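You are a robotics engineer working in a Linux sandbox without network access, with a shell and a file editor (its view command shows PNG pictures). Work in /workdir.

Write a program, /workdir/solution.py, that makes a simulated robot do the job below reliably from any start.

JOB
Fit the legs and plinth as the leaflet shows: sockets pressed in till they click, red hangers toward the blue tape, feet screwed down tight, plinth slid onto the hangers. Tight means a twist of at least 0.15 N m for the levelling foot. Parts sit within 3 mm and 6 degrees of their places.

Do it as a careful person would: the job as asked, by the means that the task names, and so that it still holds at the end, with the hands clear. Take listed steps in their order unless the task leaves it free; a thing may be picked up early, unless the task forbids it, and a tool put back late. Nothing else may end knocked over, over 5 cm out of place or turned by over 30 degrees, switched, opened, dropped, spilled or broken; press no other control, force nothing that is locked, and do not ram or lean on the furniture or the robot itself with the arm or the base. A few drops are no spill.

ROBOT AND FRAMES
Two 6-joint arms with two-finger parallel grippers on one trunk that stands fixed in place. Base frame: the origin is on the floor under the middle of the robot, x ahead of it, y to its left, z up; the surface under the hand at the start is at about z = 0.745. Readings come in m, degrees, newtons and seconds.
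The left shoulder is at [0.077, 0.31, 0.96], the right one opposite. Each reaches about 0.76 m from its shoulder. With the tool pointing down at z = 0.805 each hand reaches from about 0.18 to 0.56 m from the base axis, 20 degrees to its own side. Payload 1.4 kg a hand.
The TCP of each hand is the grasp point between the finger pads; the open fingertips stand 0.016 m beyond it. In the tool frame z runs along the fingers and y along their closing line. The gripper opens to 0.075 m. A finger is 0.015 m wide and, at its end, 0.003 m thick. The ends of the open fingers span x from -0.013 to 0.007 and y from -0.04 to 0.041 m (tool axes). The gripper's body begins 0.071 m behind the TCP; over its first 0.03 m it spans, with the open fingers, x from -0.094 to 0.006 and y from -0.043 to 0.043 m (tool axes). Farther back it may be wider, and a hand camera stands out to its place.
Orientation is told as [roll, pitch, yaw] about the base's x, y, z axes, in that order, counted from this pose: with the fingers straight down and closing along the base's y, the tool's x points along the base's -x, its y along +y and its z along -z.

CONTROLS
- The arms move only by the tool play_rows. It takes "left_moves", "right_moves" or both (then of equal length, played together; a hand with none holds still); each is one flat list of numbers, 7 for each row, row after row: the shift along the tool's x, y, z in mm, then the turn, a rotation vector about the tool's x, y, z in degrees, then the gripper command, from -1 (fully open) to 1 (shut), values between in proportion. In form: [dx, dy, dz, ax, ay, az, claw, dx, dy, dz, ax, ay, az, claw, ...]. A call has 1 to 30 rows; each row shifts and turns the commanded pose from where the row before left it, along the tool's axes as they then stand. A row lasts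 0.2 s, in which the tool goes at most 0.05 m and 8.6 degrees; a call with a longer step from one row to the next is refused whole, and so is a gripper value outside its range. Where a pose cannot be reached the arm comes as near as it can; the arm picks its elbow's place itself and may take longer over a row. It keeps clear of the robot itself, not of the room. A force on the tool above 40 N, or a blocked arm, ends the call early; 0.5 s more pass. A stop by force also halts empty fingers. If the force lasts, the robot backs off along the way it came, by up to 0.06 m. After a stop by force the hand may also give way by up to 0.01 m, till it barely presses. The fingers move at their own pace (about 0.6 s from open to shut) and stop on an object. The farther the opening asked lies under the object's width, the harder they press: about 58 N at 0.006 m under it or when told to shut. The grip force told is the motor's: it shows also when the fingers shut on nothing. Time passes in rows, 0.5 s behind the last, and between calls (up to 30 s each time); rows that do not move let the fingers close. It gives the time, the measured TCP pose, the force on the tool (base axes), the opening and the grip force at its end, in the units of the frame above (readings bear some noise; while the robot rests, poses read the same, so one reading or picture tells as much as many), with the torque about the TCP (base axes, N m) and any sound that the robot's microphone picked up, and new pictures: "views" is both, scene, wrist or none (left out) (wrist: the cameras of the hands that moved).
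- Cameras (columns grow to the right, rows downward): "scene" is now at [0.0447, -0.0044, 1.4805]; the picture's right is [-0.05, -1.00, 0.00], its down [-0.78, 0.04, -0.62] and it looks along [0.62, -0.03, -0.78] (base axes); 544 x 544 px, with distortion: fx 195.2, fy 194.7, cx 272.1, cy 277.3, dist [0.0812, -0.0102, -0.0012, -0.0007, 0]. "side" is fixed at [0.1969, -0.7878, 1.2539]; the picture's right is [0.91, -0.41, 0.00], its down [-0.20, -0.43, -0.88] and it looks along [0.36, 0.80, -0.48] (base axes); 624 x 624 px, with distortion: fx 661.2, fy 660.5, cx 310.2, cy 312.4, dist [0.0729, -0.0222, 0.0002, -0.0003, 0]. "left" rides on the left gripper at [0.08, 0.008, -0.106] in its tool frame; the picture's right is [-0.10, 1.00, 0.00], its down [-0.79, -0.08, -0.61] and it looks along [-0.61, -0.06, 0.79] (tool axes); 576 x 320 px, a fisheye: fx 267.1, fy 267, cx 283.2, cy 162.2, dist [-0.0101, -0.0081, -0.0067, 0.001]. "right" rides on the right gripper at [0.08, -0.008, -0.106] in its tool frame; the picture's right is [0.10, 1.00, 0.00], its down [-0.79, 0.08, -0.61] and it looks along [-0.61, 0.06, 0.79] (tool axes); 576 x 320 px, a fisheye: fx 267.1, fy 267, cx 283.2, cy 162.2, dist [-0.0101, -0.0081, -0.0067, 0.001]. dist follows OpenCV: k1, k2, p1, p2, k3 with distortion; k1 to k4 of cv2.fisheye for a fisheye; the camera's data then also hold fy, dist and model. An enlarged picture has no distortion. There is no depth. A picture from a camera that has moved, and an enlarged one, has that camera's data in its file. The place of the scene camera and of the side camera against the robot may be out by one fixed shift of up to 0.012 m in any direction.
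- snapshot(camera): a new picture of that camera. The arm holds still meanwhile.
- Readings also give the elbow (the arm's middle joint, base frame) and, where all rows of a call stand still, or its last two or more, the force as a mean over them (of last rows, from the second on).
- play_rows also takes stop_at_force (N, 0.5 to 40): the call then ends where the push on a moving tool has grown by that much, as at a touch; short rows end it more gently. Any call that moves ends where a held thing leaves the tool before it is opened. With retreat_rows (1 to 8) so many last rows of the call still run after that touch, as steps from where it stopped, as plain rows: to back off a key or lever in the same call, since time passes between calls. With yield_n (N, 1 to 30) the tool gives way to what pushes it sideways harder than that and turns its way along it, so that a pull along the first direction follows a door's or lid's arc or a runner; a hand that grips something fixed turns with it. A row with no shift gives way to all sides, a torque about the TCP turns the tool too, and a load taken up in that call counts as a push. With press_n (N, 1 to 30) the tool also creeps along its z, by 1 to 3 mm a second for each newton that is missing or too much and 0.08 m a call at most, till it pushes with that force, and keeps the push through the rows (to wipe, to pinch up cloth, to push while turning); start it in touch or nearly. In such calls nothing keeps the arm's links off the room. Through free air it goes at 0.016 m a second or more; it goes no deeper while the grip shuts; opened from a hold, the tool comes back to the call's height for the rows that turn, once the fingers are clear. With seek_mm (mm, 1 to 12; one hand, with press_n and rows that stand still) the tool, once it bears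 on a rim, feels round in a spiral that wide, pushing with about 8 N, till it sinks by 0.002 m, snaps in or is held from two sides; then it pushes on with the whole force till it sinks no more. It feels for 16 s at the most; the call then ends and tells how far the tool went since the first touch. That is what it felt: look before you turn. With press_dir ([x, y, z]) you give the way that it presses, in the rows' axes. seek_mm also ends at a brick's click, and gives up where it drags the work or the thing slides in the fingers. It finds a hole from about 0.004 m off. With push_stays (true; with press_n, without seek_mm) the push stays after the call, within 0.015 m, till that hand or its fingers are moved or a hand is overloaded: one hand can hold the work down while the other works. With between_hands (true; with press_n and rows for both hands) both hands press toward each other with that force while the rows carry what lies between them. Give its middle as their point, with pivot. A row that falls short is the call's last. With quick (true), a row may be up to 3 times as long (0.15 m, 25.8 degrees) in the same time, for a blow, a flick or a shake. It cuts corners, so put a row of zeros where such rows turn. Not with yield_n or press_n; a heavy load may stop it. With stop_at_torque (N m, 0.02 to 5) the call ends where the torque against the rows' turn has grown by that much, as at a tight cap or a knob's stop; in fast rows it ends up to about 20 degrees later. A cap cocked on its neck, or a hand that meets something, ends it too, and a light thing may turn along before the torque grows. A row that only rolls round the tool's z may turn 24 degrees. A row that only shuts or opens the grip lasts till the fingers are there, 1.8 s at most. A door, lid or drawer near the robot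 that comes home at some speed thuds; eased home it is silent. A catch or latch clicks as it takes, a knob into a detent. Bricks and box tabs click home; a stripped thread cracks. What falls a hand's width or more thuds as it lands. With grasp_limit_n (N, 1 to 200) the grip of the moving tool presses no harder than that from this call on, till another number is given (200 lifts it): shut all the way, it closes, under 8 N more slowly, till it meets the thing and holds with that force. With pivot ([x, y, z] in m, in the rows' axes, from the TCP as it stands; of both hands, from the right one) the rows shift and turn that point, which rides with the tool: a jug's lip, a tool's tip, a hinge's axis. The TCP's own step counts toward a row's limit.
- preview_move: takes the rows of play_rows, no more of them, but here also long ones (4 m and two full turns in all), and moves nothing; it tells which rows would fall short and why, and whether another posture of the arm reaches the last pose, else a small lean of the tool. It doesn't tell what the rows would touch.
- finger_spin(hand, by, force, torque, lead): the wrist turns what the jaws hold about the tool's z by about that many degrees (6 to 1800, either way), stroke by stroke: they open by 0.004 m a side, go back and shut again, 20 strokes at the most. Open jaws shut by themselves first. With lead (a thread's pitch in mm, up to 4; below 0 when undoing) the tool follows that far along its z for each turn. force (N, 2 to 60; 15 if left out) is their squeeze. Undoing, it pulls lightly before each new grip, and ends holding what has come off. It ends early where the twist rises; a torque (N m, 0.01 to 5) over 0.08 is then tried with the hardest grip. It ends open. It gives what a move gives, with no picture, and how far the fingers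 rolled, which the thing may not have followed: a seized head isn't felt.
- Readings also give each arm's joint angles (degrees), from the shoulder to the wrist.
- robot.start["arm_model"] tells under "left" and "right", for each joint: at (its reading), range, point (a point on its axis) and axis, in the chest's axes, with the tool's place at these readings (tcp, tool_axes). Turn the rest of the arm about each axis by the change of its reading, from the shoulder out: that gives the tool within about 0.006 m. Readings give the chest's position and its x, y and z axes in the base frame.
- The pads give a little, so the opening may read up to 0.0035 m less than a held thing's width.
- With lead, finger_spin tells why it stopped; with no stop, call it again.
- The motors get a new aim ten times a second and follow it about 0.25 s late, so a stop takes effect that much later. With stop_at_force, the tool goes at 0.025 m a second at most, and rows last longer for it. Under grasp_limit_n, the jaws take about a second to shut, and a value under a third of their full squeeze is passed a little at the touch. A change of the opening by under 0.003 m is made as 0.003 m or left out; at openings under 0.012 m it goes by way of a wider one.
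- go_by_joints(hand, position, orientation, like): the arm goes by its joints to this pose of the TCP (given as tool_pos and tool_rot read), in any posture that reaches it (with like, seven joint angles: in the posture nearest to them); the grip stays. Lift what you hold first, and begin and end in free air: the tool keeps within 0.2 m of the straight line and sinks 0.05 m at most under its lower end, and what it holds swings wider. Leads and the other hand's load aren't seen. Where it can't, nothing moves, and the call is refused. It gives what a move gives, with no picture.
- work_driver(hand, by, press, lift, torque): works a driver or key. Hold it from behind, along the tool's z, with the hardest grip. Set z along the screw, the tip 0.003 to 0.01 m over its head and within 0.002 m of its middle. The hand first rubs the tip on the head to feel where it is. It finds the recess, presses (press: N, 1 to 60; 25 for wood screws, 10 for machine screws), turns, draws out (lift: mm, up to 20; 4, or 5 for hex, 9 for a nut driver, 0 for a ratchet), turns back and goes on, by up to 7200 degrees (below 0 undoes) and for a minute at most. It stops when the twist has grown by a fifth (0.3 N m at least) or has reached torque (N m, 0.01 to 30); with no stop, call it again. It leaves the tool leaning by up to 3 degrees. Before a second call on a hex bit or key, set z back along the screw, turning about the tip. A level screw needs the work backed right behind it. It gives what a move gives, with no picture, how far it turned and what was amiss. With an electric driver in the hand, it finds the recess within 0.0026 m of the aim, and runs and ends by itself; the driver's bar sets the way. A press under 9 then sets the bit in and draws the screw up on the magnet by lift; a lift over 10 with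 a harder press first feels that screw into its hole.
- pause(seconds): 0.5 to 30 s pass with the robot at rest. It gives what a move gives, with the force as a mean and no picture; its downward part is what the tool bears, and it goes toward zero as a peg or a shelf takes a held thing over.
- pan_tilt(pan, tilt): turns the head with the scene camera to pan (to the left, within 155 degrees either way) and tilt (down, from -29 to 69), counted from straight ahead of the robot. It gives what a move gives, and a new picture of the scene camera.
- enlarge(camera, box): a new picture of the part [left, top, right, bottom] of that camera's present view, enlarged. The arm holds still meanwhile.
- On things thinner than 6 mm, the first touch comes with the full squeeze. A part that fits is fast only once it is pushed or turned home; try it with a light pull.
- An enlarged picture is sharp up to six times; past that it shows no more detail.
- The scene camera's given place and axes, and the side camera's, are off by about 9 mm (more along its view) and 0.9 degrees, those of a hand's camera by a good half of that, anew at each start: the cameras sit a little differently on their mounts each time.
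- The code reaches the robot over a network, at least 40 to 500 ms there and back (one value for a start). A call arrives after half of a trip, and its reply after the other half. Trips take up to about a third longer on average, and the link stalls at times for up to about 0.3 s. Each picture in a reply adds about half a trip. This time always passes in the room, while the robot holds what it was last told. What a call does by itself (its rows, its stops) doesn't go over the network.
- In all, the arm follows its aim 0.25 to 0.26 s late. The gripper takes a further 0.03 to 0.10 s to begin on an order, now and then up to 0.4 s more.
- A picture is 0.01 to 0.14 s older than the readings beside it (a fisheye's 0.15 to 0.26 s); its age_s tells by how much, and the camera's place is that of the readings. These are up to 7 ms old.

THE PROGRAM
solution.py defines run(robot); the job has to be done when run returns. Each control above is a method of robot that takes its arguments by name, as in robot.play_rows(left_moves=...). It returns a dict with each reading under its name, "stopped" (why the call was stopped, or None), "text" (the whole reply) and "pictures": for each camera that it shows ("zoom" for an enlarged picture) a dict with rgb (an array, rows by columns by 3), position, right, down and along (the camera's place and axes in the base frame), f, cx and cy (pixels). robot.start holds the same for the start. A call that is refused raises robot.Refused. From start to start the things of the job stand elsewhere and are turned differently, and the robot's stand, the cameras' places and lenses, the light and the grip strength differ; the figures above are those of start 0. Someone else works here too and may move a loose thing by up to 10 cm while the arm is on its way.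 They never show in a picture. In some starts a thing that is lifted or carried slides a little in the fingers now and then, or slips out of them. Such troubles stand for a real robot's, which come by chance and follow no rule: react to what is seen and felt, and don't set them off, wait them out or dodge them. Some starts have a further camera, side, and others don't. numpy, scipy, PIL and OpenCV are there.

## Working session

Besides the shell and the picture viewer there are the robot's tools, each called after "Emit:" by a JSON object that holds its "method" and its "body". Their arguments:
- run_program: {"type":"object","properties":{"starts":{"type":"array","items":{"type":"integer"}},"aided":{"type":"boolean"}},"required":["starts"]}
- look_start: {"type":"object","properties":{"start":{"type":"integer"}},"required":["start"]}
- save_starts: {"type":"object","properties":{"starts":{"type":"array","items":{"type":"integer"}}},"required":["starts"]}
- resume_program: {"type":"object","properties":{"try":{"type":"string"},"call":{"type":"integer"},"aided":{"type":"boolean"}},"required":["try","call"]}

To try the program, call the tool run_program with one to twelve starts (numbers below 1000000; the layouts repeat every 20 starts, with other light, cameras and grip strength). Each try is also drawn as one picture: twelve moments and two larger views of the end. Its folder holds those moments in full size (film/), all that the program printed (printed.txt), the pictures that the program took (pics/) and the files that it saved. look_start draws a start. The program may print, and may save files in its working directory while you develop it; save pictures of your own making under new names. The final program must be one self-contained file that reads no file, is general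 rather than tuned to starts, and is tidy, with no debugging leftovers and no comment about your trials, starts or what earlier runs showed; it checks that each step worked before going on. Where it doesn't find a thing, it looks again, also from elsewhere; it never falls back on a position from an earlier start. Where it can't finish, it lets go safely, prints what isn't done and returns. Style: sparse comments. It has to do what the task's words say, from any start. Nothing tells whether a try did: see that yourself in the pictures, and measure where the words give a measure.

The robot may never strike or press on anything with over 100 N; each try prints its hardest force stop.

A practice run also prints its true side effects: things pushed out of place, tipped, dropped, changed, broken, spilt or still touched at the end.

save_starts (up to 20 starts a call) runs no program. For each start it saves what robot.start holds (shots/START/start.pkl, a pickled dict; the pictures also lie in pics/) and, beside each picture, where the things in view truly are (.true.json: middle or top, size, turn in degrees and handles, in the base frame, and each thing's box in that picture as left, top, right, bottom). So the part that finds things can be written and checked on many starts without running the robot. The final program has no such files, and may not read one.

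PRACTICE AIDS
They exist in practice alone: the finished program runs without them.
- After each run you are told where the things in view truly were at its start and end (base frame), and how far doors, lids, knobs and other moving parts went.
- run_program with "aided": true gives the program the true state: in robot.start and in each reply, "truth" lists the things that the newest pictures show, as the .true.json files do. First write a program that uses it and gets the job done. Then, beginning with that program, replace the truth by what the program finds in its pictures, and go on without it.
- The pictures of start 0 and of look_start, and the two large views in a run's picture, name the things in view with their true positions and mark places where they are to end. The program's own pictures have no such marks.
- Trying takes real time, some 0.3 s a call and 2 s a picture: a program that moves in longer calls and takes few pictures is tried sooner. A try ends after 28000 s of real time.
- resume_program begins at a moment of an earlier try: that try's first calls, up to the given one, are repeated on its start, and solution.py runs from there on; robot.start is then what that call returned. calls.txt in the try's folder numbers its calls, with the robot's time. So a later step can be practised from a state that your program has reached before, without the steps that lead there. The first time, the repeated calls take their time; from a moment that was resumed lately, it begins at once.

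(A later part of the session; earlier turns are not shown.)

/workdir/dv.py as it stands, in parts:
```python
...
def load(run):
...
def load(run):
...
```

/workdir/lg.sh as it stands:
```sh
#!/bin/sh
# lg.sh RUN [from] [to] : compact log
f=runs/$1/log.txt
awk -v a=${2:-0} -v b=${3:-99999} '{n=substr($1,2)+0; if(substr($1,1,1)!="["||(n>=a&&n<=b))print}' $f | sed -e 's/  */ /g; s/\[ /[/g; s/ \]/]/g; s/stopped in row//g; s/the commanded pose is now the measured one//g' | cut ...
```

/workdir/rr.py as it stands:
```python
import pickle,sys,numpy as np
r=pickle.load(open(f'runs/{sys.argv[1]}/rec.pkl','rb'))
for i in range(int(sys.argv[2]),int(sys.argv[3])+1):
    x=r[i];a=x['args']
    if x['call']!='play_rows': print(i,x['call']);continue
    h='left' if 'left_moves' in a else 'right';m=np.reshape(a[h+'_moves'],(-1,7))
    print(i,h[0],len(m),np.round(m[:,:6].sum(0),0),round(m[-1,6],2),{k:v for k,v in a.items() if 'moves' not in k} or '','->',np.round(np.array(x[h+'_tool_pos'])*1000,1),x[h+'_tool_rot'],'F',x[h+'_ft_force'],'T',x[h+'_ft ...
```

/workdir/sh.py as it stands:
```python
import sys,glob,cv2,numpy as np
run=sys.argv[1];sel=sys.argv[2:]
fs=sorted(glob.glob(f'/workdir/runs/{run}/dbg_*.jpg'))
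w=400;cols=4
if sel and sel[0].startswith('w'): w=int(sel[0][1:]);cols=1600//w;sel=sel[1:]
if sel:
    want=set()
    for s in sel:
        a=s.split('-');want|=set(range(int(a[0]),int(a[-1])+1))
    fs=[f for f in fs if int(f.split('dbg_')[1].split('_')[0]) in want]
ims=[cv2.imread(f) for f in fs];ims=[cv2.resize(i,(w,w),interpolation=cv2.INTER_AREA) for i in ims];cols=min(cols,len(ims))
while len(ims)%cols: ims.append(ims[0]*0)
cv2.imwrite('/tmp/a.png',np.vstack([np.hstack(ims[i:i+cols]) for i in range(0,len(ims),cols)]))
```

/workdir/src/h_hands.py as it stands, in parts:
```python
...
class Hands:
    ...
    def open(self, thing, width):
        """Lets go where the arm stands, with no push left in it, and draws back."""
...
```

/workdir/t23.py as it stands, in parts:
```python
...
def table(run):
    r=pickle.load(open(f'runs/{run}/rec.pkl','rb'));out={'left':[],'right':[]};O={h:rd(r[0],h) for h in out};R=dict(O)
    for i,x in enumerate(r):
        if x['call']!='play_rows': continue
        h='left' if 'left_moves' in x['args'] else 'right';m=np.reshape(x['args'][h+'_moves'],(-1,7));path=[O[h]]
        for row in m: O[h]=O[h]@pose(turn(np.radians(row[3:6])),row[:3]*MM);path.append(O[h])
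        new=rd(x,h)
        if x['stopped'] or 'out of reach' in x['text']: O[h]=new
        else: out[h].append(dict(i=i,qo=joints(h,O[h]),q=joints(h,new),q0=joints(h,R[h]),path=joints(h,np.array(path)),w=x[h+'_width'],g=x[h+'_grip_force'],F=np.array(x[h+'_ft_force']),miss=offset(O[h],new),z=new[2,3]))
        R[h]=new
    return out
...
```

View /tmp/a.png

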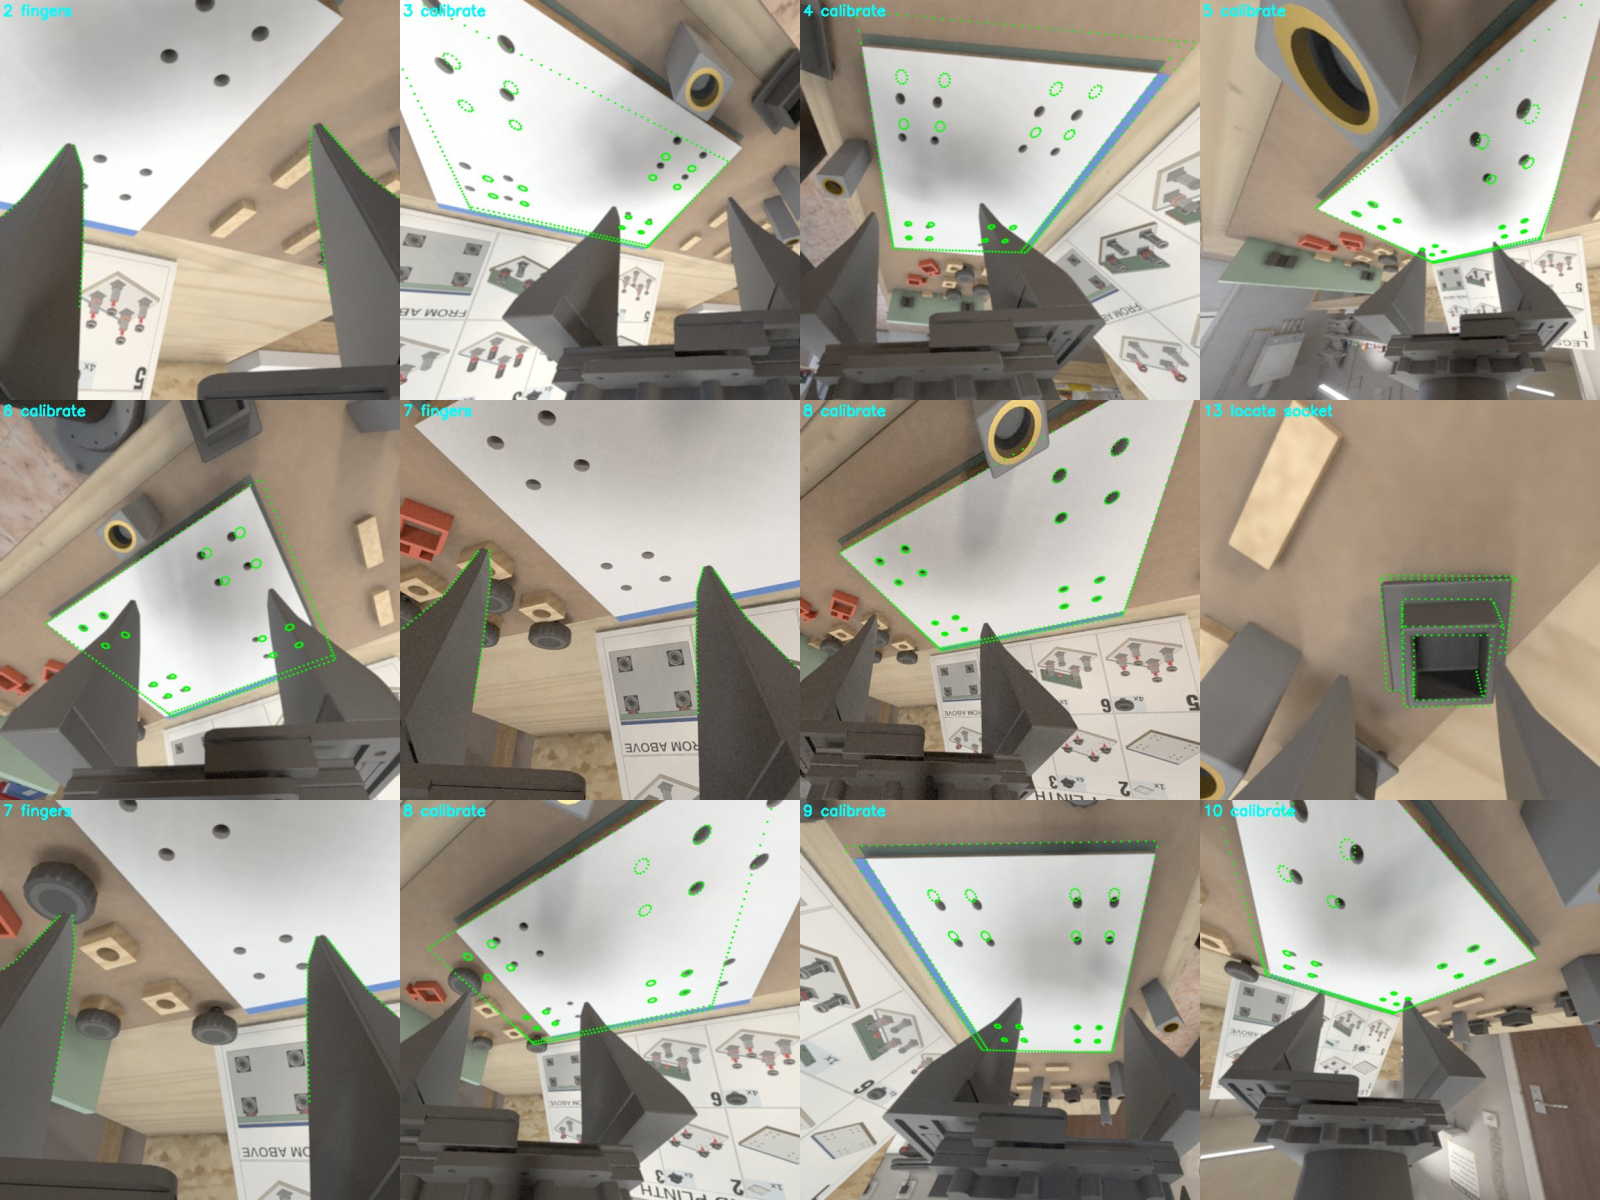

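```bash
cd /workdir; python3 - <<'E'
from t23 import *
t=table('014_start0')
for d in t['left']:
    if 770<=d['i']<=791 or 51<=d['i']<=66 or 143<=d['i']<=154: print(d['i'],'miss',np.round(d['miss']*np.r_[[1e3]*3,[57.3]*3],1),'q-qo',np.round(d['q']-d['qo'],1),'dqo',np.round(d['path'][-1]-d['path'][0],1),'dq',np.round(d['q']-d['q0'],1))
E
```

```text
52 miss [ 1.7 -1.   1.4  0.  -0.1  0.2] q-qo [-0.2  0.1 -0.5  0.3  0.2 -0.3] dqo [-0.1  0.7  3.1 -4.7  0.4  0.7] dq [ 0.1  1.   2.5 -4.6  0.1  1. ]
53 miss [ 1.4 -1.1  1.   0.2  0.1  0.2] q-qo [-0.3  0.2 -0.5  0.4  0.3 -0.3] dqo [ 0.2 -0.1  0.5 -0.3 -0.2  0.3] dq [ 0.1  0.   0.4 -0.2 -0.   0.3]
54 miss [ 1.9 -0.1  1.1  0.4  0.   0.2] q-qo [-0.2  0.2 -0.6  0.5  0.5 -0.2] dqo [ 0.1  3.6  1.8 -5.5 -0.2  0. ] dq [ 0.2  3.6  1.6 -5.4 -0.   0.1]
55 miss [ 1.5 -0.9  1.  -0.1 -0.2 -0.2] q-qo [-0.1 -0.  -0.2  0.  -0.2  0.1] dqo [0. 0. 0. 0. 0. 0.] dq [ 0.1 -0.2  0.4 -0.5 -0.6  0.3]
56 miss [-1.5 -0.3 -4.3  0.   0.6 -0.1] q-qo [-0.   0.7  0.  -0.1 -0.   0.1] dqo [-0.1 -4.4 -2.3  6.5 -0.2  0.1] dq [-0.1 -3.7 -2.1  6.3 -0.   0. ]
57 miss [-3.1 -1.9  2.5 -0.1  0.3 -0.4] q-qo [-0.3 -0.2 -0.3  0.5 -0.3  0. ] dqo [-47.6  38.  -71.1  36.   25.9 -69.8] dq [-47.9  37.1 -71.4  36.6  25.6 -69.8]
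59 miss [-0.6 -0.4  3.  -0.1  0.1 -0.3] q-qo [-0.  -0.3 -0.1  0.3 -0.2  0.3] dqo [-0.   0.9  1.5 -2.3 -0.  -0.2] dq [ 0.3  0.8  1.7 -2.6  0.   0.1]
60 miss [-0.2 -1.3  2.8 -0.1  0.1 -0.3] q-qo [-0.1  0.2 -1.   0.8 -0.2  0.2] dqo [ 0.   0.3  0.  -0.2  0.2 -0.3] dq [-0.   0.8 -0.9  0.3  0.2 -0.4]
61 miss [-0.9  0.5 -2.6  0.4  0.4 -0.2] q-qo [-0.   0.6 -0.6  0.5 -0.1  0.2] dqo [ 0.  -0.5  0.9 -0.5 -0.   0.1] dq [ 0.1 -0.1  1.3 -0.7  0.   0.1]
63 miss [-2.  -0.4 -3.7  0.4  0.4 -0.2] q-qo [-0.2  0.6 -0.3  0.4 -0.1  0. ] dqo [  0.2  -8.7  17.1 -15.5  -0.5   0. ] dq [  0.   -8.7  17.4 -15.6  -0.4  -0.1]
64 miss [-1.   0.6 -0.9  0.1  0.2 -0.2] q-qo [-0.   0.   0.1  0.1 -0.1  0.1] dqo [-0.   0.4  0.6 -1.  -0.  -0. ] dq [ 0.2 -0.1  1.1 -1.3 -0.1  0.1]
65 miss [-1.6  1.1 -0.9  0.3  0.4 -0.2] q-qo [-0.  -0.   0.1  0.3 -0.2  0.2] dqo [ 0.  -0.  -0.1 -0.1  0.1 -0.1] dq [-0.  -0.  -0.1  0.1  0.1 -0.1]
66 miss [-1.1  0.7 -1.3  0.1  0.3  0. ] q-qo [ 0.   0.   0.2  0.1 -0.2 -0.1] dqo [ 0.   0.   0.  -0.2  0.  -0.1] dq [ 0.   0.1  0.  -0.4  0.  -0.3]
143 miss [-0.9  0.1 -3.2 -0.1  0.4  0.1] q-qo [ 0.   0.4 -0.2  0.2 -0.1 -0.1] dqo [-0.  -4.7  0.8  2.7  0.3 -0.1] dq [-0.  -3.7  0.8  3.2 -0.1 -0.1]
144 miss [-4.   2.7  2.8 -0.   0.1 -0.1] q-qo [-0.1 -1.5  2.2 -0.6 -0.1  0. ] dqo [-36.7  -6.2   6.8   0.4   1.8  -4.6] dq [-36.8  -8.1   9.2  -0.4   1.8  -4.6]
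146 miss [-1.8 -0.2  4.3 -0.4  0.1 -0.3] q-qo [-0.  -0.9  0.6  0.  -0.4  0.1] dqo [ 0.   0.5  2.7 -3.5  0.6 -0.2] dq [ 0.1  1.2  1.1 -2.9  0.3 -0.2]
147 miss [-0.9  0.3  2.9  0.   0.  -0.1] q-qo [-0.  -0.4  0.1  0.3 -0.1  0.1] dqo [ 0.   0.9 -0.7 -0.   0.4 -0.1] dq [ 0.   1.3 -1.1  0.3  0.8 -0. ]
148 miss [-0.6  0.4  0.3  0.1  0.2 -0.1] q-qo [ 0.  -0.  -0.1  0.3 -0.2  0.1] dqo [ 0.  -0.4  0.5 -0.3 -0.3 -0. ] dq [ 0.1 -0.   0.3 -0.3 -0.4 -0. ]
150 miss [-0.8  1.8 -0.2  0.1  0.  -0.2] q-qo [ 0.1 -0.5  1.1 -0.5 -0.1  0.3] dqo [ 2.5  0.9 -3.6  4.  -7.9 -0.3] dq [ 2.5  0.4 -2.4  3.2 -7.8 -0.1]
151 miss [ 0.6  1.   3.1 -0.  -0.2 -0.2] q-qo [ 0.1 -0.5  0.2  0.  -0.   0.3] dqo [-0.   0.3  0.7 -1.1 -0.  -0. ] dq [ 0.   0.4 -0.1 -0.5  0.1 -0. ]
152 miss [ 1.4  1.5  1.5  0.1 -0.1  0. ] q-qo [ 0.2 -0.1 -0.1  0.1  0.   0.2] dqo [-0.1  0.5 -0.3  0.   0.  -0.3] dq [-0.   0.8 -0.6  0.1  0.1 -0.4]
153 miss [ 1.1  1.4 -0.   0.1  0.1  0.1] q-qo [ 0.2  0.2 -0.4  0.3 -0.   0.1] dqo [-0.1 -0.3  0.3 -0.1 -0.   0.1] dq [-0.1 -0.   0.1  0.1 -0.1 -0. ]
154 miss [-0.1  1.7 -3.9  0.1  0.2  0.1] q-qo [ 0.1  0.2  0.5 -0.4 -0.  -0. ] dqo [ 0.  -0.3  0.3 -0.2  0.   0.1] dq [-0.  -0.3  1.1 -1.  -0.   0. ]
770 miss [-4.6  1.9 -7.   0.2  1.6 -0. ] q-qo [ 0.2  1.3 -0.1  0.3 -0.2  0.2] dqo [0. 0. 0. 0. 0. 0.] dq [-0.   0.2 -0.  -0.1  0.1  0.1]
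771 miss [-7.4  2.5 -9.1  0.5  2.1 -0.1] q-qo [0.2 1.5 0.3 0.4 0.  0.2] dqo [ 0.2 -3.2 -2.4  7.2 -0.1  0.2] dq [ 0.1 -3.1 -2.   7.2  0.   0.2]
772 miss [ -2.7   0.1 -11.9   0.1   2.   -0.2] q-qo [ 0.1  1.6 -0.3  0.5 -0.7  0.1] dqo [-14.   25.5 -64.9  39.7   1.7  -8.5] dq [-14.   25.6 -65.5  39.8   0.9  -8.6]
774 miss [ -1.4   0.3 -14.    0.1   1.7   0.4] q-qo [ 0.2  1.8  0.  -0.2 -0.5 -0.4] dqo [-0.1 -1.2  6.3 -5.8 -0.1  1.9] dq [-0.1 -1.1  6.6 -6.5  0.2  1.4]
775 miss [ -3.6   1.4 -18.2   0.    2.7   0.1] q-qo [ 0.4  2.   0.4  0.  -1.1 -0. ] dqo [-0.2 -1.6 -0.2  0.2  0.5  0.4] dq [ 0.  -1.4  0.2  0.4 -0.1  0.8]
776 miss [ -6.3   1.3 -17.9   0.4   3.2  -0.3] q-qo [ 0.2  2.   0.2  0.8 -1.1  0.2] dqo [-0.2 -0.3 -0.3 -0.2  0.6 -0.4] dq [-0.4 -0.3 -0.4  0.5  0.6 -0.2]
778 miss [ 6.5  5.8 -7.9  1.2 -1.   0.2] q-qo [ 0.4  0.6  0.6 -1.7  1.4  0.5] dqo [  3.8   9.2 -11.9  10.8 -10.5   1.1] dq [  4.    7.7 -11.5   8.3  -8.    1.3]
779 miss [ 6.8  5.8 -2.7  1.1 -1.1  0.1] q-qo [ 0.4  0.6 -0.5 -0.7  1.3  0.6] dqo [ 0.  -0.   1.4 -1.4 -0.   0. ] dq [ 0.  -0.1  0.3 -0.4 -0.1  0.1]
780 miss [12.1 11.1 -5.4  2.  -2.4  0.1] q-qo [ 0.8  0.4  0.3 -2.1  2.5  1.1] dqo [-0.4 -0.5  0.5  0.6 -1.3 -0.6] dq [-0.1 -0.7  1.3 -0.8 -0.1 -0.1]
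781 miss [16.6 16.3 -8.4  2.9 -3.2  0.3] q-qo [ 1.1  0.5  0.7 -3.   3.7  1.5] dqo [-0.4  0.2 -0.8  1.4 -1.2 -0.5] dq [-0.   0.3 -0.4  0.5 -0.1 -0.1]
782 miss [ 20.8  20.9 -11.1   3.9  -3.9   0.5] q-qo [ 1.4  0.8  0.6 -3.4  4.8  1.8] dqo [-0.4 -0.1 -0.4  0.9 -1.1 -0.4] dq [-0.   0.2 -0.5  0.4 -0.  -0.2]
783 miss [ 7.3 -0.1  9.6 -0.6 -2.   0.3] q-qo [ 0.3 -0.8 -0.7 -0.6  0.3  0. ] dqo [ -2.5  -4.8  13.8 -13.   12.1   0.2] dq [ -3.7  -6.4  12.5 -10.1   7.6  -1.5]
784 miss [12.4  3.2 12.6 -0.2 -3.1  0.4] q-qo [ 0.6 -1.  -1.  -0.9  1.   0.4] dqo [-0.3  0.1  0.5  0.3 -1.  -0.5] dq [ 0.  -0.1  0.2 -0.1 -0.3 -0.1]
786 miss [ 2.2  2.7 -9.   0.2  0.3  0.2] q-qo [ 0.4  0.8  0.6 -1.1  0.   0.2] dqo [ 0.6 -1.3 -3.7  2.1  1.   0.4] dq [ 0.4  0.5 -2.   1.9  0.   0.2]
787 miss [  0.9   2.  -12.2   0.2   0.9  -0.3] q-qo [ 0.3  1.2  0.6 -1.  -0.3  0.6] dqo [-0.1 -0.  -0.6  0.4  0.8 -1.9] dq [-0.1  0.4 -0.6  0.5  0.5 -1.6]
788 miss [  1.3   2.7 -20.3   0.5   1.5  -0.2] q-qo [ 0.4  2.1  0.9 -1.4 -0.3  0.5] dqo [-0.3 -1.1 -0.8  1.1  0.4 -0.6] dq [-0.3 -0.2 -0.6  0.7  0.4 -0.6]
789 miss [  0.5   3.4 -16.9   0.8   1.7  -0.1] q-qo [ 0.4  2.   0.2 -0.4 -0.1  0.5] dqo [-0.1 -0.9 -0.2  0.4 -0.1  0. ] dq [-0.1 -1.  -0.9  1.4  0.2  0. ]
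791 miss [ -2.7   3.  -11.    0.5   1.5   0. ] q-qo [ 0.3  0.6  1.3 -0.4 -0.2  0.2] dqo [ 0.4  2.3 -7.1  6.6 -0.1  0.5] dq [ 0.3  0.9 -6.   6.6 -0.2  0.2]
```

```bash
cd /workdir; python3 - <<'E'
from t23 import *
for run in ('014_start0','014_start2'):
  t=table(run);r=pickle.load(open(f'runs/{run}/rec.pkl','rb'))
  print(run,'stops',[i for i,x in enumerate(r) if x.get('stopped') or 'out of reach' in x.get('text','')])
  for h in t:
    ds=[d for d in t[h] if np.abs(d['path'][-1]-d['path'][0]).max()>12 and np.abs(d['F']).max()<8]
    print(h,' '.join(f"{d['i']}:{d['miss'][2]*1e3:.0f}" for d in ds[:70]))
r=pickle.load(open(f'runs/014_start0/rec.pkl','rb'))
import collections,re
c=collections.Counter()
for x in r:
    for l in x.get('text','').split('\n'):
        k=re.sub(r'[-\d.]+','#',l)[:90]
        if not re.match(r'(left|right)_|clock|chest|head',k): c[k]+=1
for k,v in c.most_common(20): print(v,k)
E
```

```text
014_start0 stops [194, 256]
left 1:-2 16:-1 17:4 20:1 22:-4 24:2 26:1 27:0 49:1 50:1 57:3 63:-4 67:19 76:3 84:2 105:2 106:-1 132:0 133:3 144:3 174:-3 177:28 185:2 190:17 200:-2 209:2 217:4 225:-3 226:-4 262:-11 263:-7 272:-10 278:-11 283:-5 314:-8 323:-13 341:-8 350:-10 361:-8 368:-12 377:-10 388:-5 395:-1 396:3 632:-2 633:-6 642:-11 653:-3 660:-3 661:2 729:-3 730:-5 732:-10 740:-13 743:-6 752:-2 753:2 763:-4 764:-8 772:-12 783:10
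right 2:1 28:0 29:3 32:2 34:-1 36:-0 38:0 39:1 107:0 108:1 115:2 121:3 122:1 397:2 398:3 613:1 621:3 630:3 631:5 662:3 663:6 673:-1 682:1 691:2 696:1 701:3 708:6 716:2 717:4 726:3 728:3
014_start2 stops [104]
left 1:-1 14:-0 15:0 18:2 20:2 22:-0 24:1 25:-1 47:0 48:1 54:4 63:1 64:-0 112:-1 113:1 121:2 141:-0 142:-1 202:-0 211:2 220:-0 221:-2 254:-0 255:0 264:-3 282:2 287:21 295:-4 300:27 308:-3 313:27 329:1 337:-1 338:0 348:1 349:1 356:3 377:-1 378:-1 447:0 448:1 456:1 457:3 466:0 467:-1 497:0 498:2 507:1 508:1 519:2 526:3 535:2 536:4 544:1 545:-1
right 2:0 26:0 27:1 30:2 32:-2 34:1 36:0 37:-0 65:-0 66:2 75:-2 85:9 95:4 110:-2 111:2 143:-2 144:-6 153:-6 161:-4 169:-1 178:-6 185:1 191:-4 192:3 222:-2 223:-6 231:-7 252:-2 253:2 379:-2 380:-7 389:-9 395:-10 431:-16 445:-2 446:4 468:-1 469:-5 477:-9 483:-10 488:-5 495:-2 496:2 546:-2 547:-5 555:-7 561:-5 566:-5
505 stops so far: #
356 left joints allow a turn about the tool's z of: [#, #]
280 right joints allow a turn about the tool's z of: [#, #]
154 # times; it has an f, cx and cy of its own
4 taken
4 heard: snap
2 stopped in row # (left hand): the arm was blocked; the commanded pose is now the measured 
```

```bash
cd /workdir; W=150 ./lg.sh 014_start15 48 | grep -v "File\|~~\|\^\^\|self\.\|in hand\|effort" | head -60; echo; W=130 ./lg.sh 014_start19 48 | grep "MOVE\|corner\|started\|inspect\|TROUBLE\|DRAG\|!\|SURVEY\|dragged" | head -45
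```

```text
[51 87] #12 SURVEY board [0.34 0.07] 179.82 1.0 missing [0, 0, 0, 0, 0] [('plinth', 'any way', 0.74), ('post', 'any way', 0.74), ('post', 'any way', 0
[51 87] STEP socket 0
[51 87] MOVE left socket 0.47 True [0.38 0.46 0.76] [0.26 0.02 0.77] 5.66 7.5
[54 112] #13 locate socket 0.98/244 [-1.6 4.4 -3.9 1.7 -0.9 0.]
[59 119] take [0.9 -0.01 -0.27 0.13 0.19 0.12] width 33.0 34.5
[62 124] #15 floor 1.00/209 [0.6 -2.1 1.6 0.1 -0.2 -0.]
[66 128] #17 floor 0.93/54 [-0.4 -1.8 -0.1 -0. -0.1 -0.2]
[73 143] corner [0.71 0.7 0.] [0.06 0.41 0.43 0.09] depth 4.56 [0.4 0.21 5.45 0.02 -0.16 -0.32]
[74 143] #19 floor 1.00/34 [0. -0. 0.4 -0.1 -0.2 -0.2]
[74 143] started? -0.88 0.05 3.93
[75 145] press 14 [0.57 0.55 1.84 -0.04 -0.56 -0.37] [-0.5 0.17 15.32] None None
[76 146] ! ["left hand out of reach, approached as far as the arm can: row 4 (row 4: the arm would meet the robot's body; short by 0.005 m and 1.0 deg
[76 146] press 22 [-0.27 0.43 -2.25 -0.04 -0.46 -0.37] [1.2 -0.9 17.8] out of reach None
[78 148] ! play_rows snap None
[81 151] #20 floor 0.76/74 [-0.5 -0.1 -2.3 0.2 -0.1 -0.6]
[81 151] #21 fitted socket 0.98/216 [-0.2 2.2 3.2 0.7 0.2 0.1]
[81 151] inspect socket [-0.15 2.22 3.16 0.73 0.17 0.06] False
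[81 151] STEP socket 0
[84 158] TROUBLE the arm cannot get there
[97 168] still socket 0.95 278
[97 168] #22 SURVEY board [0.34 0.08] 175.74 0.97 missing [0, 0, 0, 0, 0] [('post', 'any way', 0.75), ('post', 'any way', 0.72)]
[97 168] STEP socket 0
[100 190] #23 floor 0.90/463 [0.3 2.5 -2.6 1.2 -0.4 0.]
[100 190] #24 fitted socket 0.96/236 [0. -0.3 3. -1.1 -0.2 -0.]
[105 196] take [0.05 0.21 0.18 -0. 0.35 0.43] width 33.3 34.5
[106 198] press 14 [-0.1 -1.3 2.02 -0.55 -0.03 0.41] [-0.78 -0.71 15.16] None None
[107 200] press 22 [-0.09 -1.79 1.07 -0.55 -0.32 0.26] [-3.24 -2.93 21.72] None None
[108 202] press 30 [-1.41 -3.27 -2.05 -0.86 -0.5 0.43] [-3.86 -1.03 28.44] None None
[109 204] press 38 [-2.93 -6.12 -5.8 -1.54 -0.36 0.42] [-3.61 -2.72 35.42] None None
[114 211] #25 floor 0.78/114 [0. -1. 0. 0.4 -0.2 -0.1]
[114 211] #26 fitted socket 0.98/236 [0.2 0.3 -0.1 -1.4 -0.2 -0.]
[114 211] inspect socket [0.19 0.34 -0.08 -1.4 -0.19 -0.01] False
[114 211] STEP socket 2
[114 211] MOVE left socket 0.49 True [0.37 0.37 0.76] [0.26 0.16 0.77] 6.18 7.5
[121 226] #27 locate socket 0.23/220 [4.3 9.1 7.6 -6.6 -0. 1.]
[121 226] TROUBLE the socket is not where it was
[134 235] still socket 0.95 278
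[134 235] #28 SURVEY board [0.34 0.08] 175.72 0.97 missing [0, 0, 0, 0, 0] [('post', 'any way', 0.74), ('post', 'any way', 0.72)]
[134 235] STEP socket 2
[134 235] MOVE left socket 0.49 True [0.31 0.41 0.76] [0.26 0.16 0.77] 6.22 7.5
[137 255] #29 locate socket 0.98/97 [-4.1 2.2 -2.7 1.7 0.4 -0.]
[142 262] take [-0.45 0.72 -0.67 0.04 -0. -0.05] width 33.3 34.5
[146 271] TROUBLE the arm cannot get there
[151 284] Traceback (most recent call last):
 return _step(job,place,begun)
 raise Trouble("the arm cannot get there")
<run_path>.Trouble: the arm cannot get there

During handling of the above exception, another exception occurred:

Traceback (most recent call last):
<run_path>.Trouble: the arm cannot get there

[151 284] END real 526.57 cpu 73.4

[48 76] #12 SURVEY board [0.41 0.01] -89.64 1.0 missing [0, 0, 0, 0, 0] []
[48 76] MOVE left socket 0.48 True [0.37 0.19 0.77] [0.34 0.1 0.77] 5.92 7.5
[67 116] corner [0.71 -0.71 -0.] [0.37 0.07 0.06 0.36] depth -1.39 [-1.67 0.63 11.4 0.32 0.24 -0.47]
[68 116] started? -0.19 -2.45 -1.33
[79 136] corner [-0.7 -0.71 0.] [0.39 0.08 0.05 0.35] depth -1.69 [0.95 0.19 11.69 0.3 -0.48 -0.34]
[80 136] started? -0.33 0.75 -1.08
[88 152] corner [0.7 0.71 -0.] [0.39 0.08 0.05 0.36] depth -1.87 [0.32 -0.61 11.87 -0.32 -0. -0.47]
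[89 152] started? 0.53 1.14 -3.59
[97 168] corner [-0.71 0.7 -0.] [0.39 0.08 0.05 0.35] depth -2.93 [0.99 -2.22 12.93 -0.56 -0.24 -0.21]
[98 168] started? 2.96 0.81 -4.05
[108 187] corner [0.71 -0.7 0.] [0.4 0.09 0.05 0.36] depth 3.67 [-0.68 2.64 6.33 0.67 0.07 -0.27]
[109 187] started? -2.6 -1.15 3.9
[110 189] TROUBLE the socket does not go in
[133 212] #37 SURVEY board [0.46 0.04] -57.4 1.0 missing [0, 0, 0, 0, 0] []
[133 212] MOVE left socket 0.49 True [0.26 0.38 0.76] [0.35 0.07 0.77] 6.2 7.5
[155 255] corner [0.22 0.98 0.] [0.39 0.39 0.07 0.07] depth 4.56 [-0.64 1.07 5.43 -0.05 0.24 -0.5]
[156 255] started? -0.12 0.86 3.93
[158 260] ! play_rows snap None
[163 266] inspect socket [0.95 0.7 -1.07 0.46 0.88 0.39] True
[163 266] MOVE left socket 3.15 True [0.48 0.24 0.77] [0.44 -0.07 0.77] 4.52 15.0
[185 306] corner [-0.97 0.22 0.] [0.98 3.3 inf 0.98] depth 2.41 [-9.02 3.63 7.61 1.07 1.36 -0.75]
[186 306] TROUBLE the floor is not where it was
[209 331] #55 SURVEY board [0.46 0.04] -57.94 0.99 missing [0, 0, 0, 0, 0] []
[209 331] MOVE left socket 3.33 True [0.3 0.49 0.76] [0.44 -0.07 0.77] 13.01 15.0
[231 378] corner [0.22 0.97 -0.01] [1.05 2.35 5.77 1.04] depth 2.64 [-1.57 11.39 7.27 1.7 0.78 0.06]
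[232 378] TROUBLE the floor is not where it was
[255 403] #64 SURVEY board [0.46 0.04] -57.96 0.99 missing [0, 0, 0, 0, 0] []
[255 403] MOVE left socket 3.32 True [0.3 0.48 0.76] [0.44 -0.07 0.77] 12.8 15.0
[275 448] corner [0.22 0.97 -0.01] [1.07 2.41 5.88 1.04] depth 3.17 [-1.78 10.27 6.75 1.8 0.83 0.02]
[276 448] TROUBLE the floor is not where it was
[299 473] #73 SURVEY board [0.46 0.04] -57.95 0.98 missing [0, 0, 0, 0, 0] []
[299 473] MOVE left socket 3.33 True [0.3 0.48 0.76] [0.44 -0.07 0.77] 12.79 15.0
[322 521] corner [0.22 0.97 -0.01] [1.06 2.53 6.23 1.06] depth 2.99 [-1.36 10.61 6.94 1.83 0.69 -0.24]
[323 521] TROUBLE the floor is not where it was
[346 546] #82 SURVEY board [0.46 0.04] -57.95 0.98 missing [0, 0, 0, 0, 0] []
[346 546] MOVE left socket 3.34 True [0.3 0.49 0.76] [0.44 -0.07 0.77] 12.95 15.0
[368 593] corner [0.22 0.97 -0.01] [1. 2.74 inf 0.98] depth 2.21 [-1.67 10.91 7.73 1.74 0.82 -0.1]
[369 593] TROUBLE the floor is not where it was
[391 617] #91 SURVEY board [0.46 0.04] -57.95 0.98 missing [0, 0, 0, 0, 0] []
[391 617] MOVE left socket 3.34 True [0.3 0.48 0.76] [0.44 -0.07 0.77] 12.89 15.0
[412 663] corner [-0.97 0.23 -0.] [1. 2.76 inf 1.01] depth 2.33 [-11.91 4.63 7.66 1.57 2.01 -0.62]
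[413 663] TROUBLE the floor is not where it was
[436 688] #100 SURVEY board [0.46 0.04] -57.96 0.98 missing [0, 0, 0, 0, 0] []
[436 688] MOVE left socket 3.33 True [0.3 0.48 0.76] [0.44 -0.07 0.77] 12.97 15.0
[458 735] corner [-0.97 0.22 0.] [1. 3.01 inf 1.] depth 2.36 [-11.37 4.06 7.64 1.23 1.79 -0.89]
```

```bash
cd /workdir; python3 rr.py 014_start15 75 84 | cut -c1-200; python3 rr.py 014_start15 143 151 | cut -c1-200; python3 - <<'E'
import pickle
r=pickle.load(open('runs/014_start15/rec.pkl','rb'))
for i in (76,82,83,144,145,146):
    print(i,[l for l in r[i]['text'].split('\n') if 'reach' in l or 'left_joint' in l])
E
python3 sh.py 014_start19 w400 14-21 33-36 51-54
```

```text
75 l 6 [ 9.  9. 20. -3.  1. -0.] 1.0  -> [268.2  25.8 799.1] [2.9, -7.8, -1.6] F [-0.6, 0.8, 16.2] T [0.03, -0.05, 0.03] w 0.033  
76 l 6 [ 7.  7. 14. -2.  1.  0.] 1.0  -> [267.4  25.7 795. ] [2.9, -7.7, -1.6] F [1.2, -0.9, 17.8] T [-0.11, -0.09, -0.07] w 0.033  
77 l 1 [-0.  0.  1. -0.  0. -0.] 1.0  -> [267.5  25.7 794.9] [2.9, -7.7, -1.6] F [-1.0, 2.3, 18.1] T [-0.32, -0.14, -0.08] w 0.033  
78 l 1 [ 0. -0. -1.  0. -0.  0.] 1.0  -> [267.5  25.8 794.9] [2.8, -7.8, -1.5] F [0.2, 0.3, 18.2] T [-0.18, -0.16, -0.03] w 0.033 snap 
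79 l 3 [0. 0. 0. 0. 0. 0.] -0.25  -> [266.5  29.9 794.2] [3.9, -7.7, -1.6] F [-0.1, 1.9, 16.4] T [-0.37, 0.0, 0.01] w 0.0469  
80 l 4 [ -4.   5. -35.  -1.  -0.  -0.] -0.25  -> [263.3  34.2 799.6] [5.7, -7.0, -1.1] F [-0.1, 0.3, -0.6] T [-0.09, 0.01, -0.01] w 0.0472  
81 enlarge
82 l 14 [-6. 16. -5. 10. -2. 90.] -0.27  -> [258.3  41.8 806.4] [-2.7, -1.0, -91.1] F [0.1, 0.3, 1.2] T [-0.01, 0.02, 0.0] w 0.0472  
83 l 3 [-0. -0. -2.  0. -0. -0.] -0.27  -> [257.6  41.7 805.6] [-2.7, -1.2, -91.4] F [-0.3, -0.5, 0.0] T [-0.01, 0.04, -0.03] w 0.0472  
84 l 3 [-0. -0. -2.  0. -0. -0.] -0.27  -> [258.7  41.4 807.5] [-2.5, -1.1, -91.2] F [-0.4, 0.2, 1.3] T [0.01, 0.01, 0.04] w 0.0472  
143 l 4 [ 13.  16. -29.  -4.   2.  -0.] 1.0  -> [296.1 425.7 810.7] [4.4, -1.0, -7.2] F [2.0, 0.1, -0.5] T [0.01, 0.0, 0.01] w 0.0333  
144 l 23 [-159. -183.  -17.    7.   -4.   88.] 1.0  -> [254.7 184.9 816.5] [-3.5, -2.0, -94.7] F [0.5, -0.4, 1.2] T [0.05, 0.04, 0.02] w 0.0333  
145 l 3 [-0. -0. -1. -0. -0. -0.] 1.0  -> [254.8 186.1 815.8] [-3.9, -1.5, -94.4] F [-0.7, 0.7, 0.5] T [0.04, 0.01, 0.03] w 0.0333  
146 l 3 [-0. -0. -2. -0.  0.  0.] 1.0  -> [256.5 184.3 816.1] [-3.7, -1.6, -94.3] F [-0.6, 1.0, 0.4] T [-0.02, 0.04, -0.03] w 0.0333  
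147 l 5 [ 15. -12. -12.   2.   4.  -1.] 1.0  -> [244.8 197.4 826.6] [-6.5, 2.3, -94.0] F [-0.2, 0.3, -1.4] T [-0.03, 0.02, -0.03] w 0.033  
148 l 30 [ -42.  335.   22.   -4.   -4. -183.] 1.0  -> [273.2 590.7 850.5] [4.1, -10.5, 88.8] F [1.2, 0.3, 0.4] T [-0.01, 0.03, 0.03] w 0.033  
149 l 2 [ 3. -1. 30. -0.  0.  0.] 1.0  -> [271.3 593.  819.7] [4.0, -10.6, 89.0] F [2.3, 3.0, -0.4] T [-0.03, 0.04, 0.05] w 0.033  
150 l 3 [ 1. -0. -2. -0. -0.  0.] 1.0  -> [270.6 592.8 819.3] [4.0, -10.7, 89.1] F [-0.6, -1.2, -0.7] T [0.06, 0.0, 0.02] w 0.033  
151 l 3 [ 1. -0. -2.  0. -0. -0.] 1.0  -> [268.8 593.8 818.4] [4.3, -10.8, 89.1] F [-1.2, 0.6, 0.7] T [0.0, 0.01, -0.04] w 0.033  
76 ['left_joint angles: [51.1, 30.9, 0.0, 108.5, 37.8, 97.8, 49.6]', "left hand out of reach, approached as far as the arm can: row 4 (row 4: the arm would meet the robot's body; short by 0.005 m and 1.0 degrees)"]
82 ['left_joint angles: [55.5, 30.6, 0.0, 106.9, 43.3, 87.2, -35.6]']
83 ['left_joint angles: [55.6, 30.4, 0.0, 107.2, 42.9, 87.1, -35.8]']
144 ['left_joint angles: [37.4, 9.5, 0.0, 134.4, 38.0, 86.5, -57.4]']
145 ['left_joint angles: [37.3, 10.0, 0.0, 134.1, 38.4, 86.7, -57.3]']
146 ['left_joint angles: [37.3, 10.2, 0.0, 133.7, 38.3, 86.7, -57.1]']
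```

View /tmp/a.png

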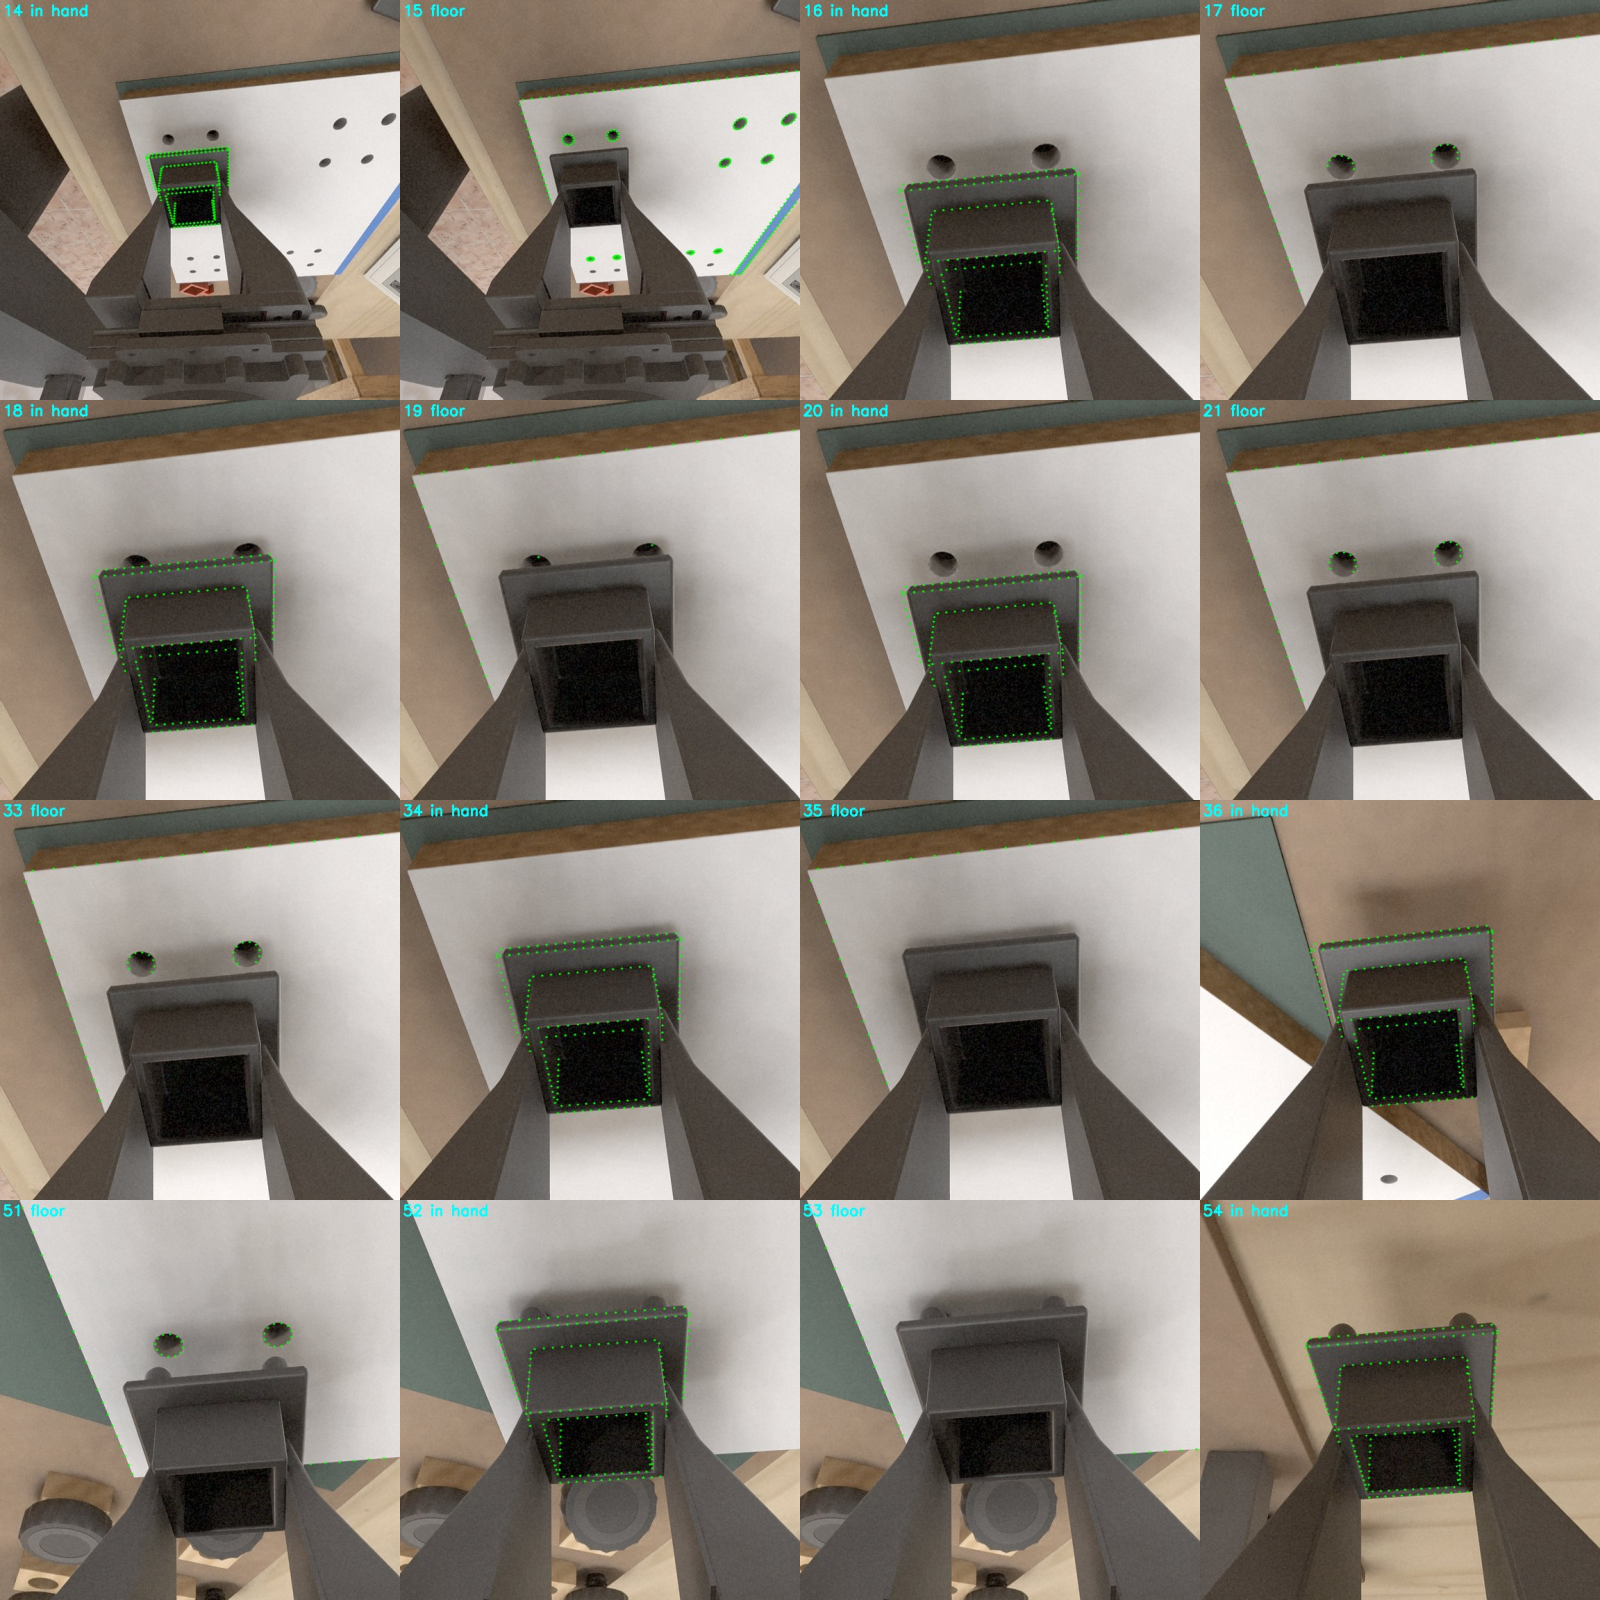

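```bash
cd /workdir; cat > replay.py <<'E'
"""replay.py RUN : re-runs runs/RUN/solution.py on its recorded replies and dumps the vision cases"""
import sys,os,pickle,glob,cv2,numpy as np,tempfile
run=sys.argv[1];D=f'/workdir/runs/{run}'
rec=pickle.load(open(D+'/rec.pkl','rb'))
fs=sorted([f for f in glob.glob(D+'/pics/*.png') if not os.path.basename(f).startswith('000_')],key=lambda f:int(os.path.basename(f).split('_')[0]));k=0
for r in rec:
    for c,p in r.get('pictures',{}).items():
        if r['call']=='start': p['file']=f'{D}/pics/000_{c}.png' if os.path.exists(f'{D}/pics/000_{c}.png') else None
        if r['call']!='start' or not p['file']:
            while not fs[k].endswith('_'+c+'.png'): k+=1
            p['file']=fs[k];k+=1
def full(r): return dict(r,pictures={c:dict(p,rgb=cv2.imread(p['file'])[:,:,::-1].copy()) for c,p in r.get('pictures',{}).items()})
class Rob:
    class Refused(Exception): pass
    def __init__(s): s.i=0;s.start=full(rec[0]);s.last=None
    def __getattr__(s,name):
        def f(**k):
            s.i+=1
            if s.i>=len(rec): raise SystemError('end')
            assert rec[s.i]['call']==name,(s.i,name,rec[s.i]['call'])
            if name=='enlarge': s.last=rec[s.i]['pictures']['zoom']
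            return full(rec[s.i])
        return f
os.chdir(tempfile.mkdtemp());G={'__name__':'sol'};exec(compile(open(D+'/solution.py').read(),'sol','exec'),G)
rob=Rob();cases=[];N=[0]
def dbg(name,view,shape,T,found,blockers=()):
    N[0]+=1;job=JOB[0]
    cases.append(dict(run=run,n=N[0],name=name,pic=rob.last,camT=view.T,shape=shape.__dict__,T=T,found=(found.T,found.support,found.count),blockers=blockers,tool=job.arm.pose,call=rob.i))
def dbg_scene(s): N[0]+=1
G['dbg'],G['dbg_scene']=dbg,dbg_scene;JOB=[];init=G['Job'].__init__
def i2(s,r): JOB.append(s);init(s,r)
G['Job'].__init__=i2;G['run'](rob)
print(run,len(cases),rob.i,len(rec),open('log.txt').read()[-300:]);pickle.dump(cases,open(D+'/cases.pkl','wb'))
E
(for s in 0 3 15; do OMP_NUM_THREADS=1 python3 replay.py 014_start$s; done > /tmp/r1.txt 2>&1 &) ; for s in 2 19 6; do OMP_NUM_THREADS=1 timeout 280 python3 replay.py 014_start$s; done 2>&1 | grep "^014"; grep "^014" /tmp/r1.txt
```

```text
(no output)
```

```bash
cd /workdir; tail -5 /tmp/r1.txt; ls runs/014_start0/pics | head -8; python3 -c "
import pickle;r=pickle.load(open('runs/014_start0/rec.pkl','rb'));print([(x['call'],list(x.get('pictures',{}))) for x in r[:8]])"
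```

```text
                         ~~~~~~~~^^^^^
  File "sol", line 2005, in run
  File "sol", line 1989, in __init__
  File "sol", line 1992, in _keep
TypeError: dict() got multiple values for keyword argument 'call'
000_left.json
000_left.png
000_right.json
000_right.png
000_scene.json
000_scene.png
000_side.json
000_side.png
[('start', ['scene', 'right', 'left', 'side']), ('play_rows', []), ('play_rows', []), ('snapshot', ['scene']), ('enlarge', ['zoom']), ('enlarge', ['zoom']), ('enlarge', ['zoom']), ('enlarge', ['zoom'])]
```

```bash
cd /workdir; sed -i "s/^def full(r): return dict(r,pictures/def full(r): return dict({k:v for k,v in r.items() if k not in ('call','args')},pictures/" replay.py; (for s in 0 3 15; do OMP_NUM_THREADS=1 python3 replay.py 014_start$s; done > /tmp/r1.txt 2>&1 &) ; for s in 2 19 6; do OMP_NUM_THREADS=1 timeout 280 python3 replay.py 014_start$s; done > /tmp/r2.txt 2>&1; grep -h "^014" /tmp/r?.txt | cut -c1-80
```

```text
014_start0 219 794 795  2006, in run
014_start3 37 257 258 recent call last):
014_start15 25 151 152 ne 2006, in run
014_start2 322 1156 1157 in step
014_start19 147 764 765   0.97 -0.01] [1.02 2.7   inf 1.02] depth 3.19 [-1.99 10
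```

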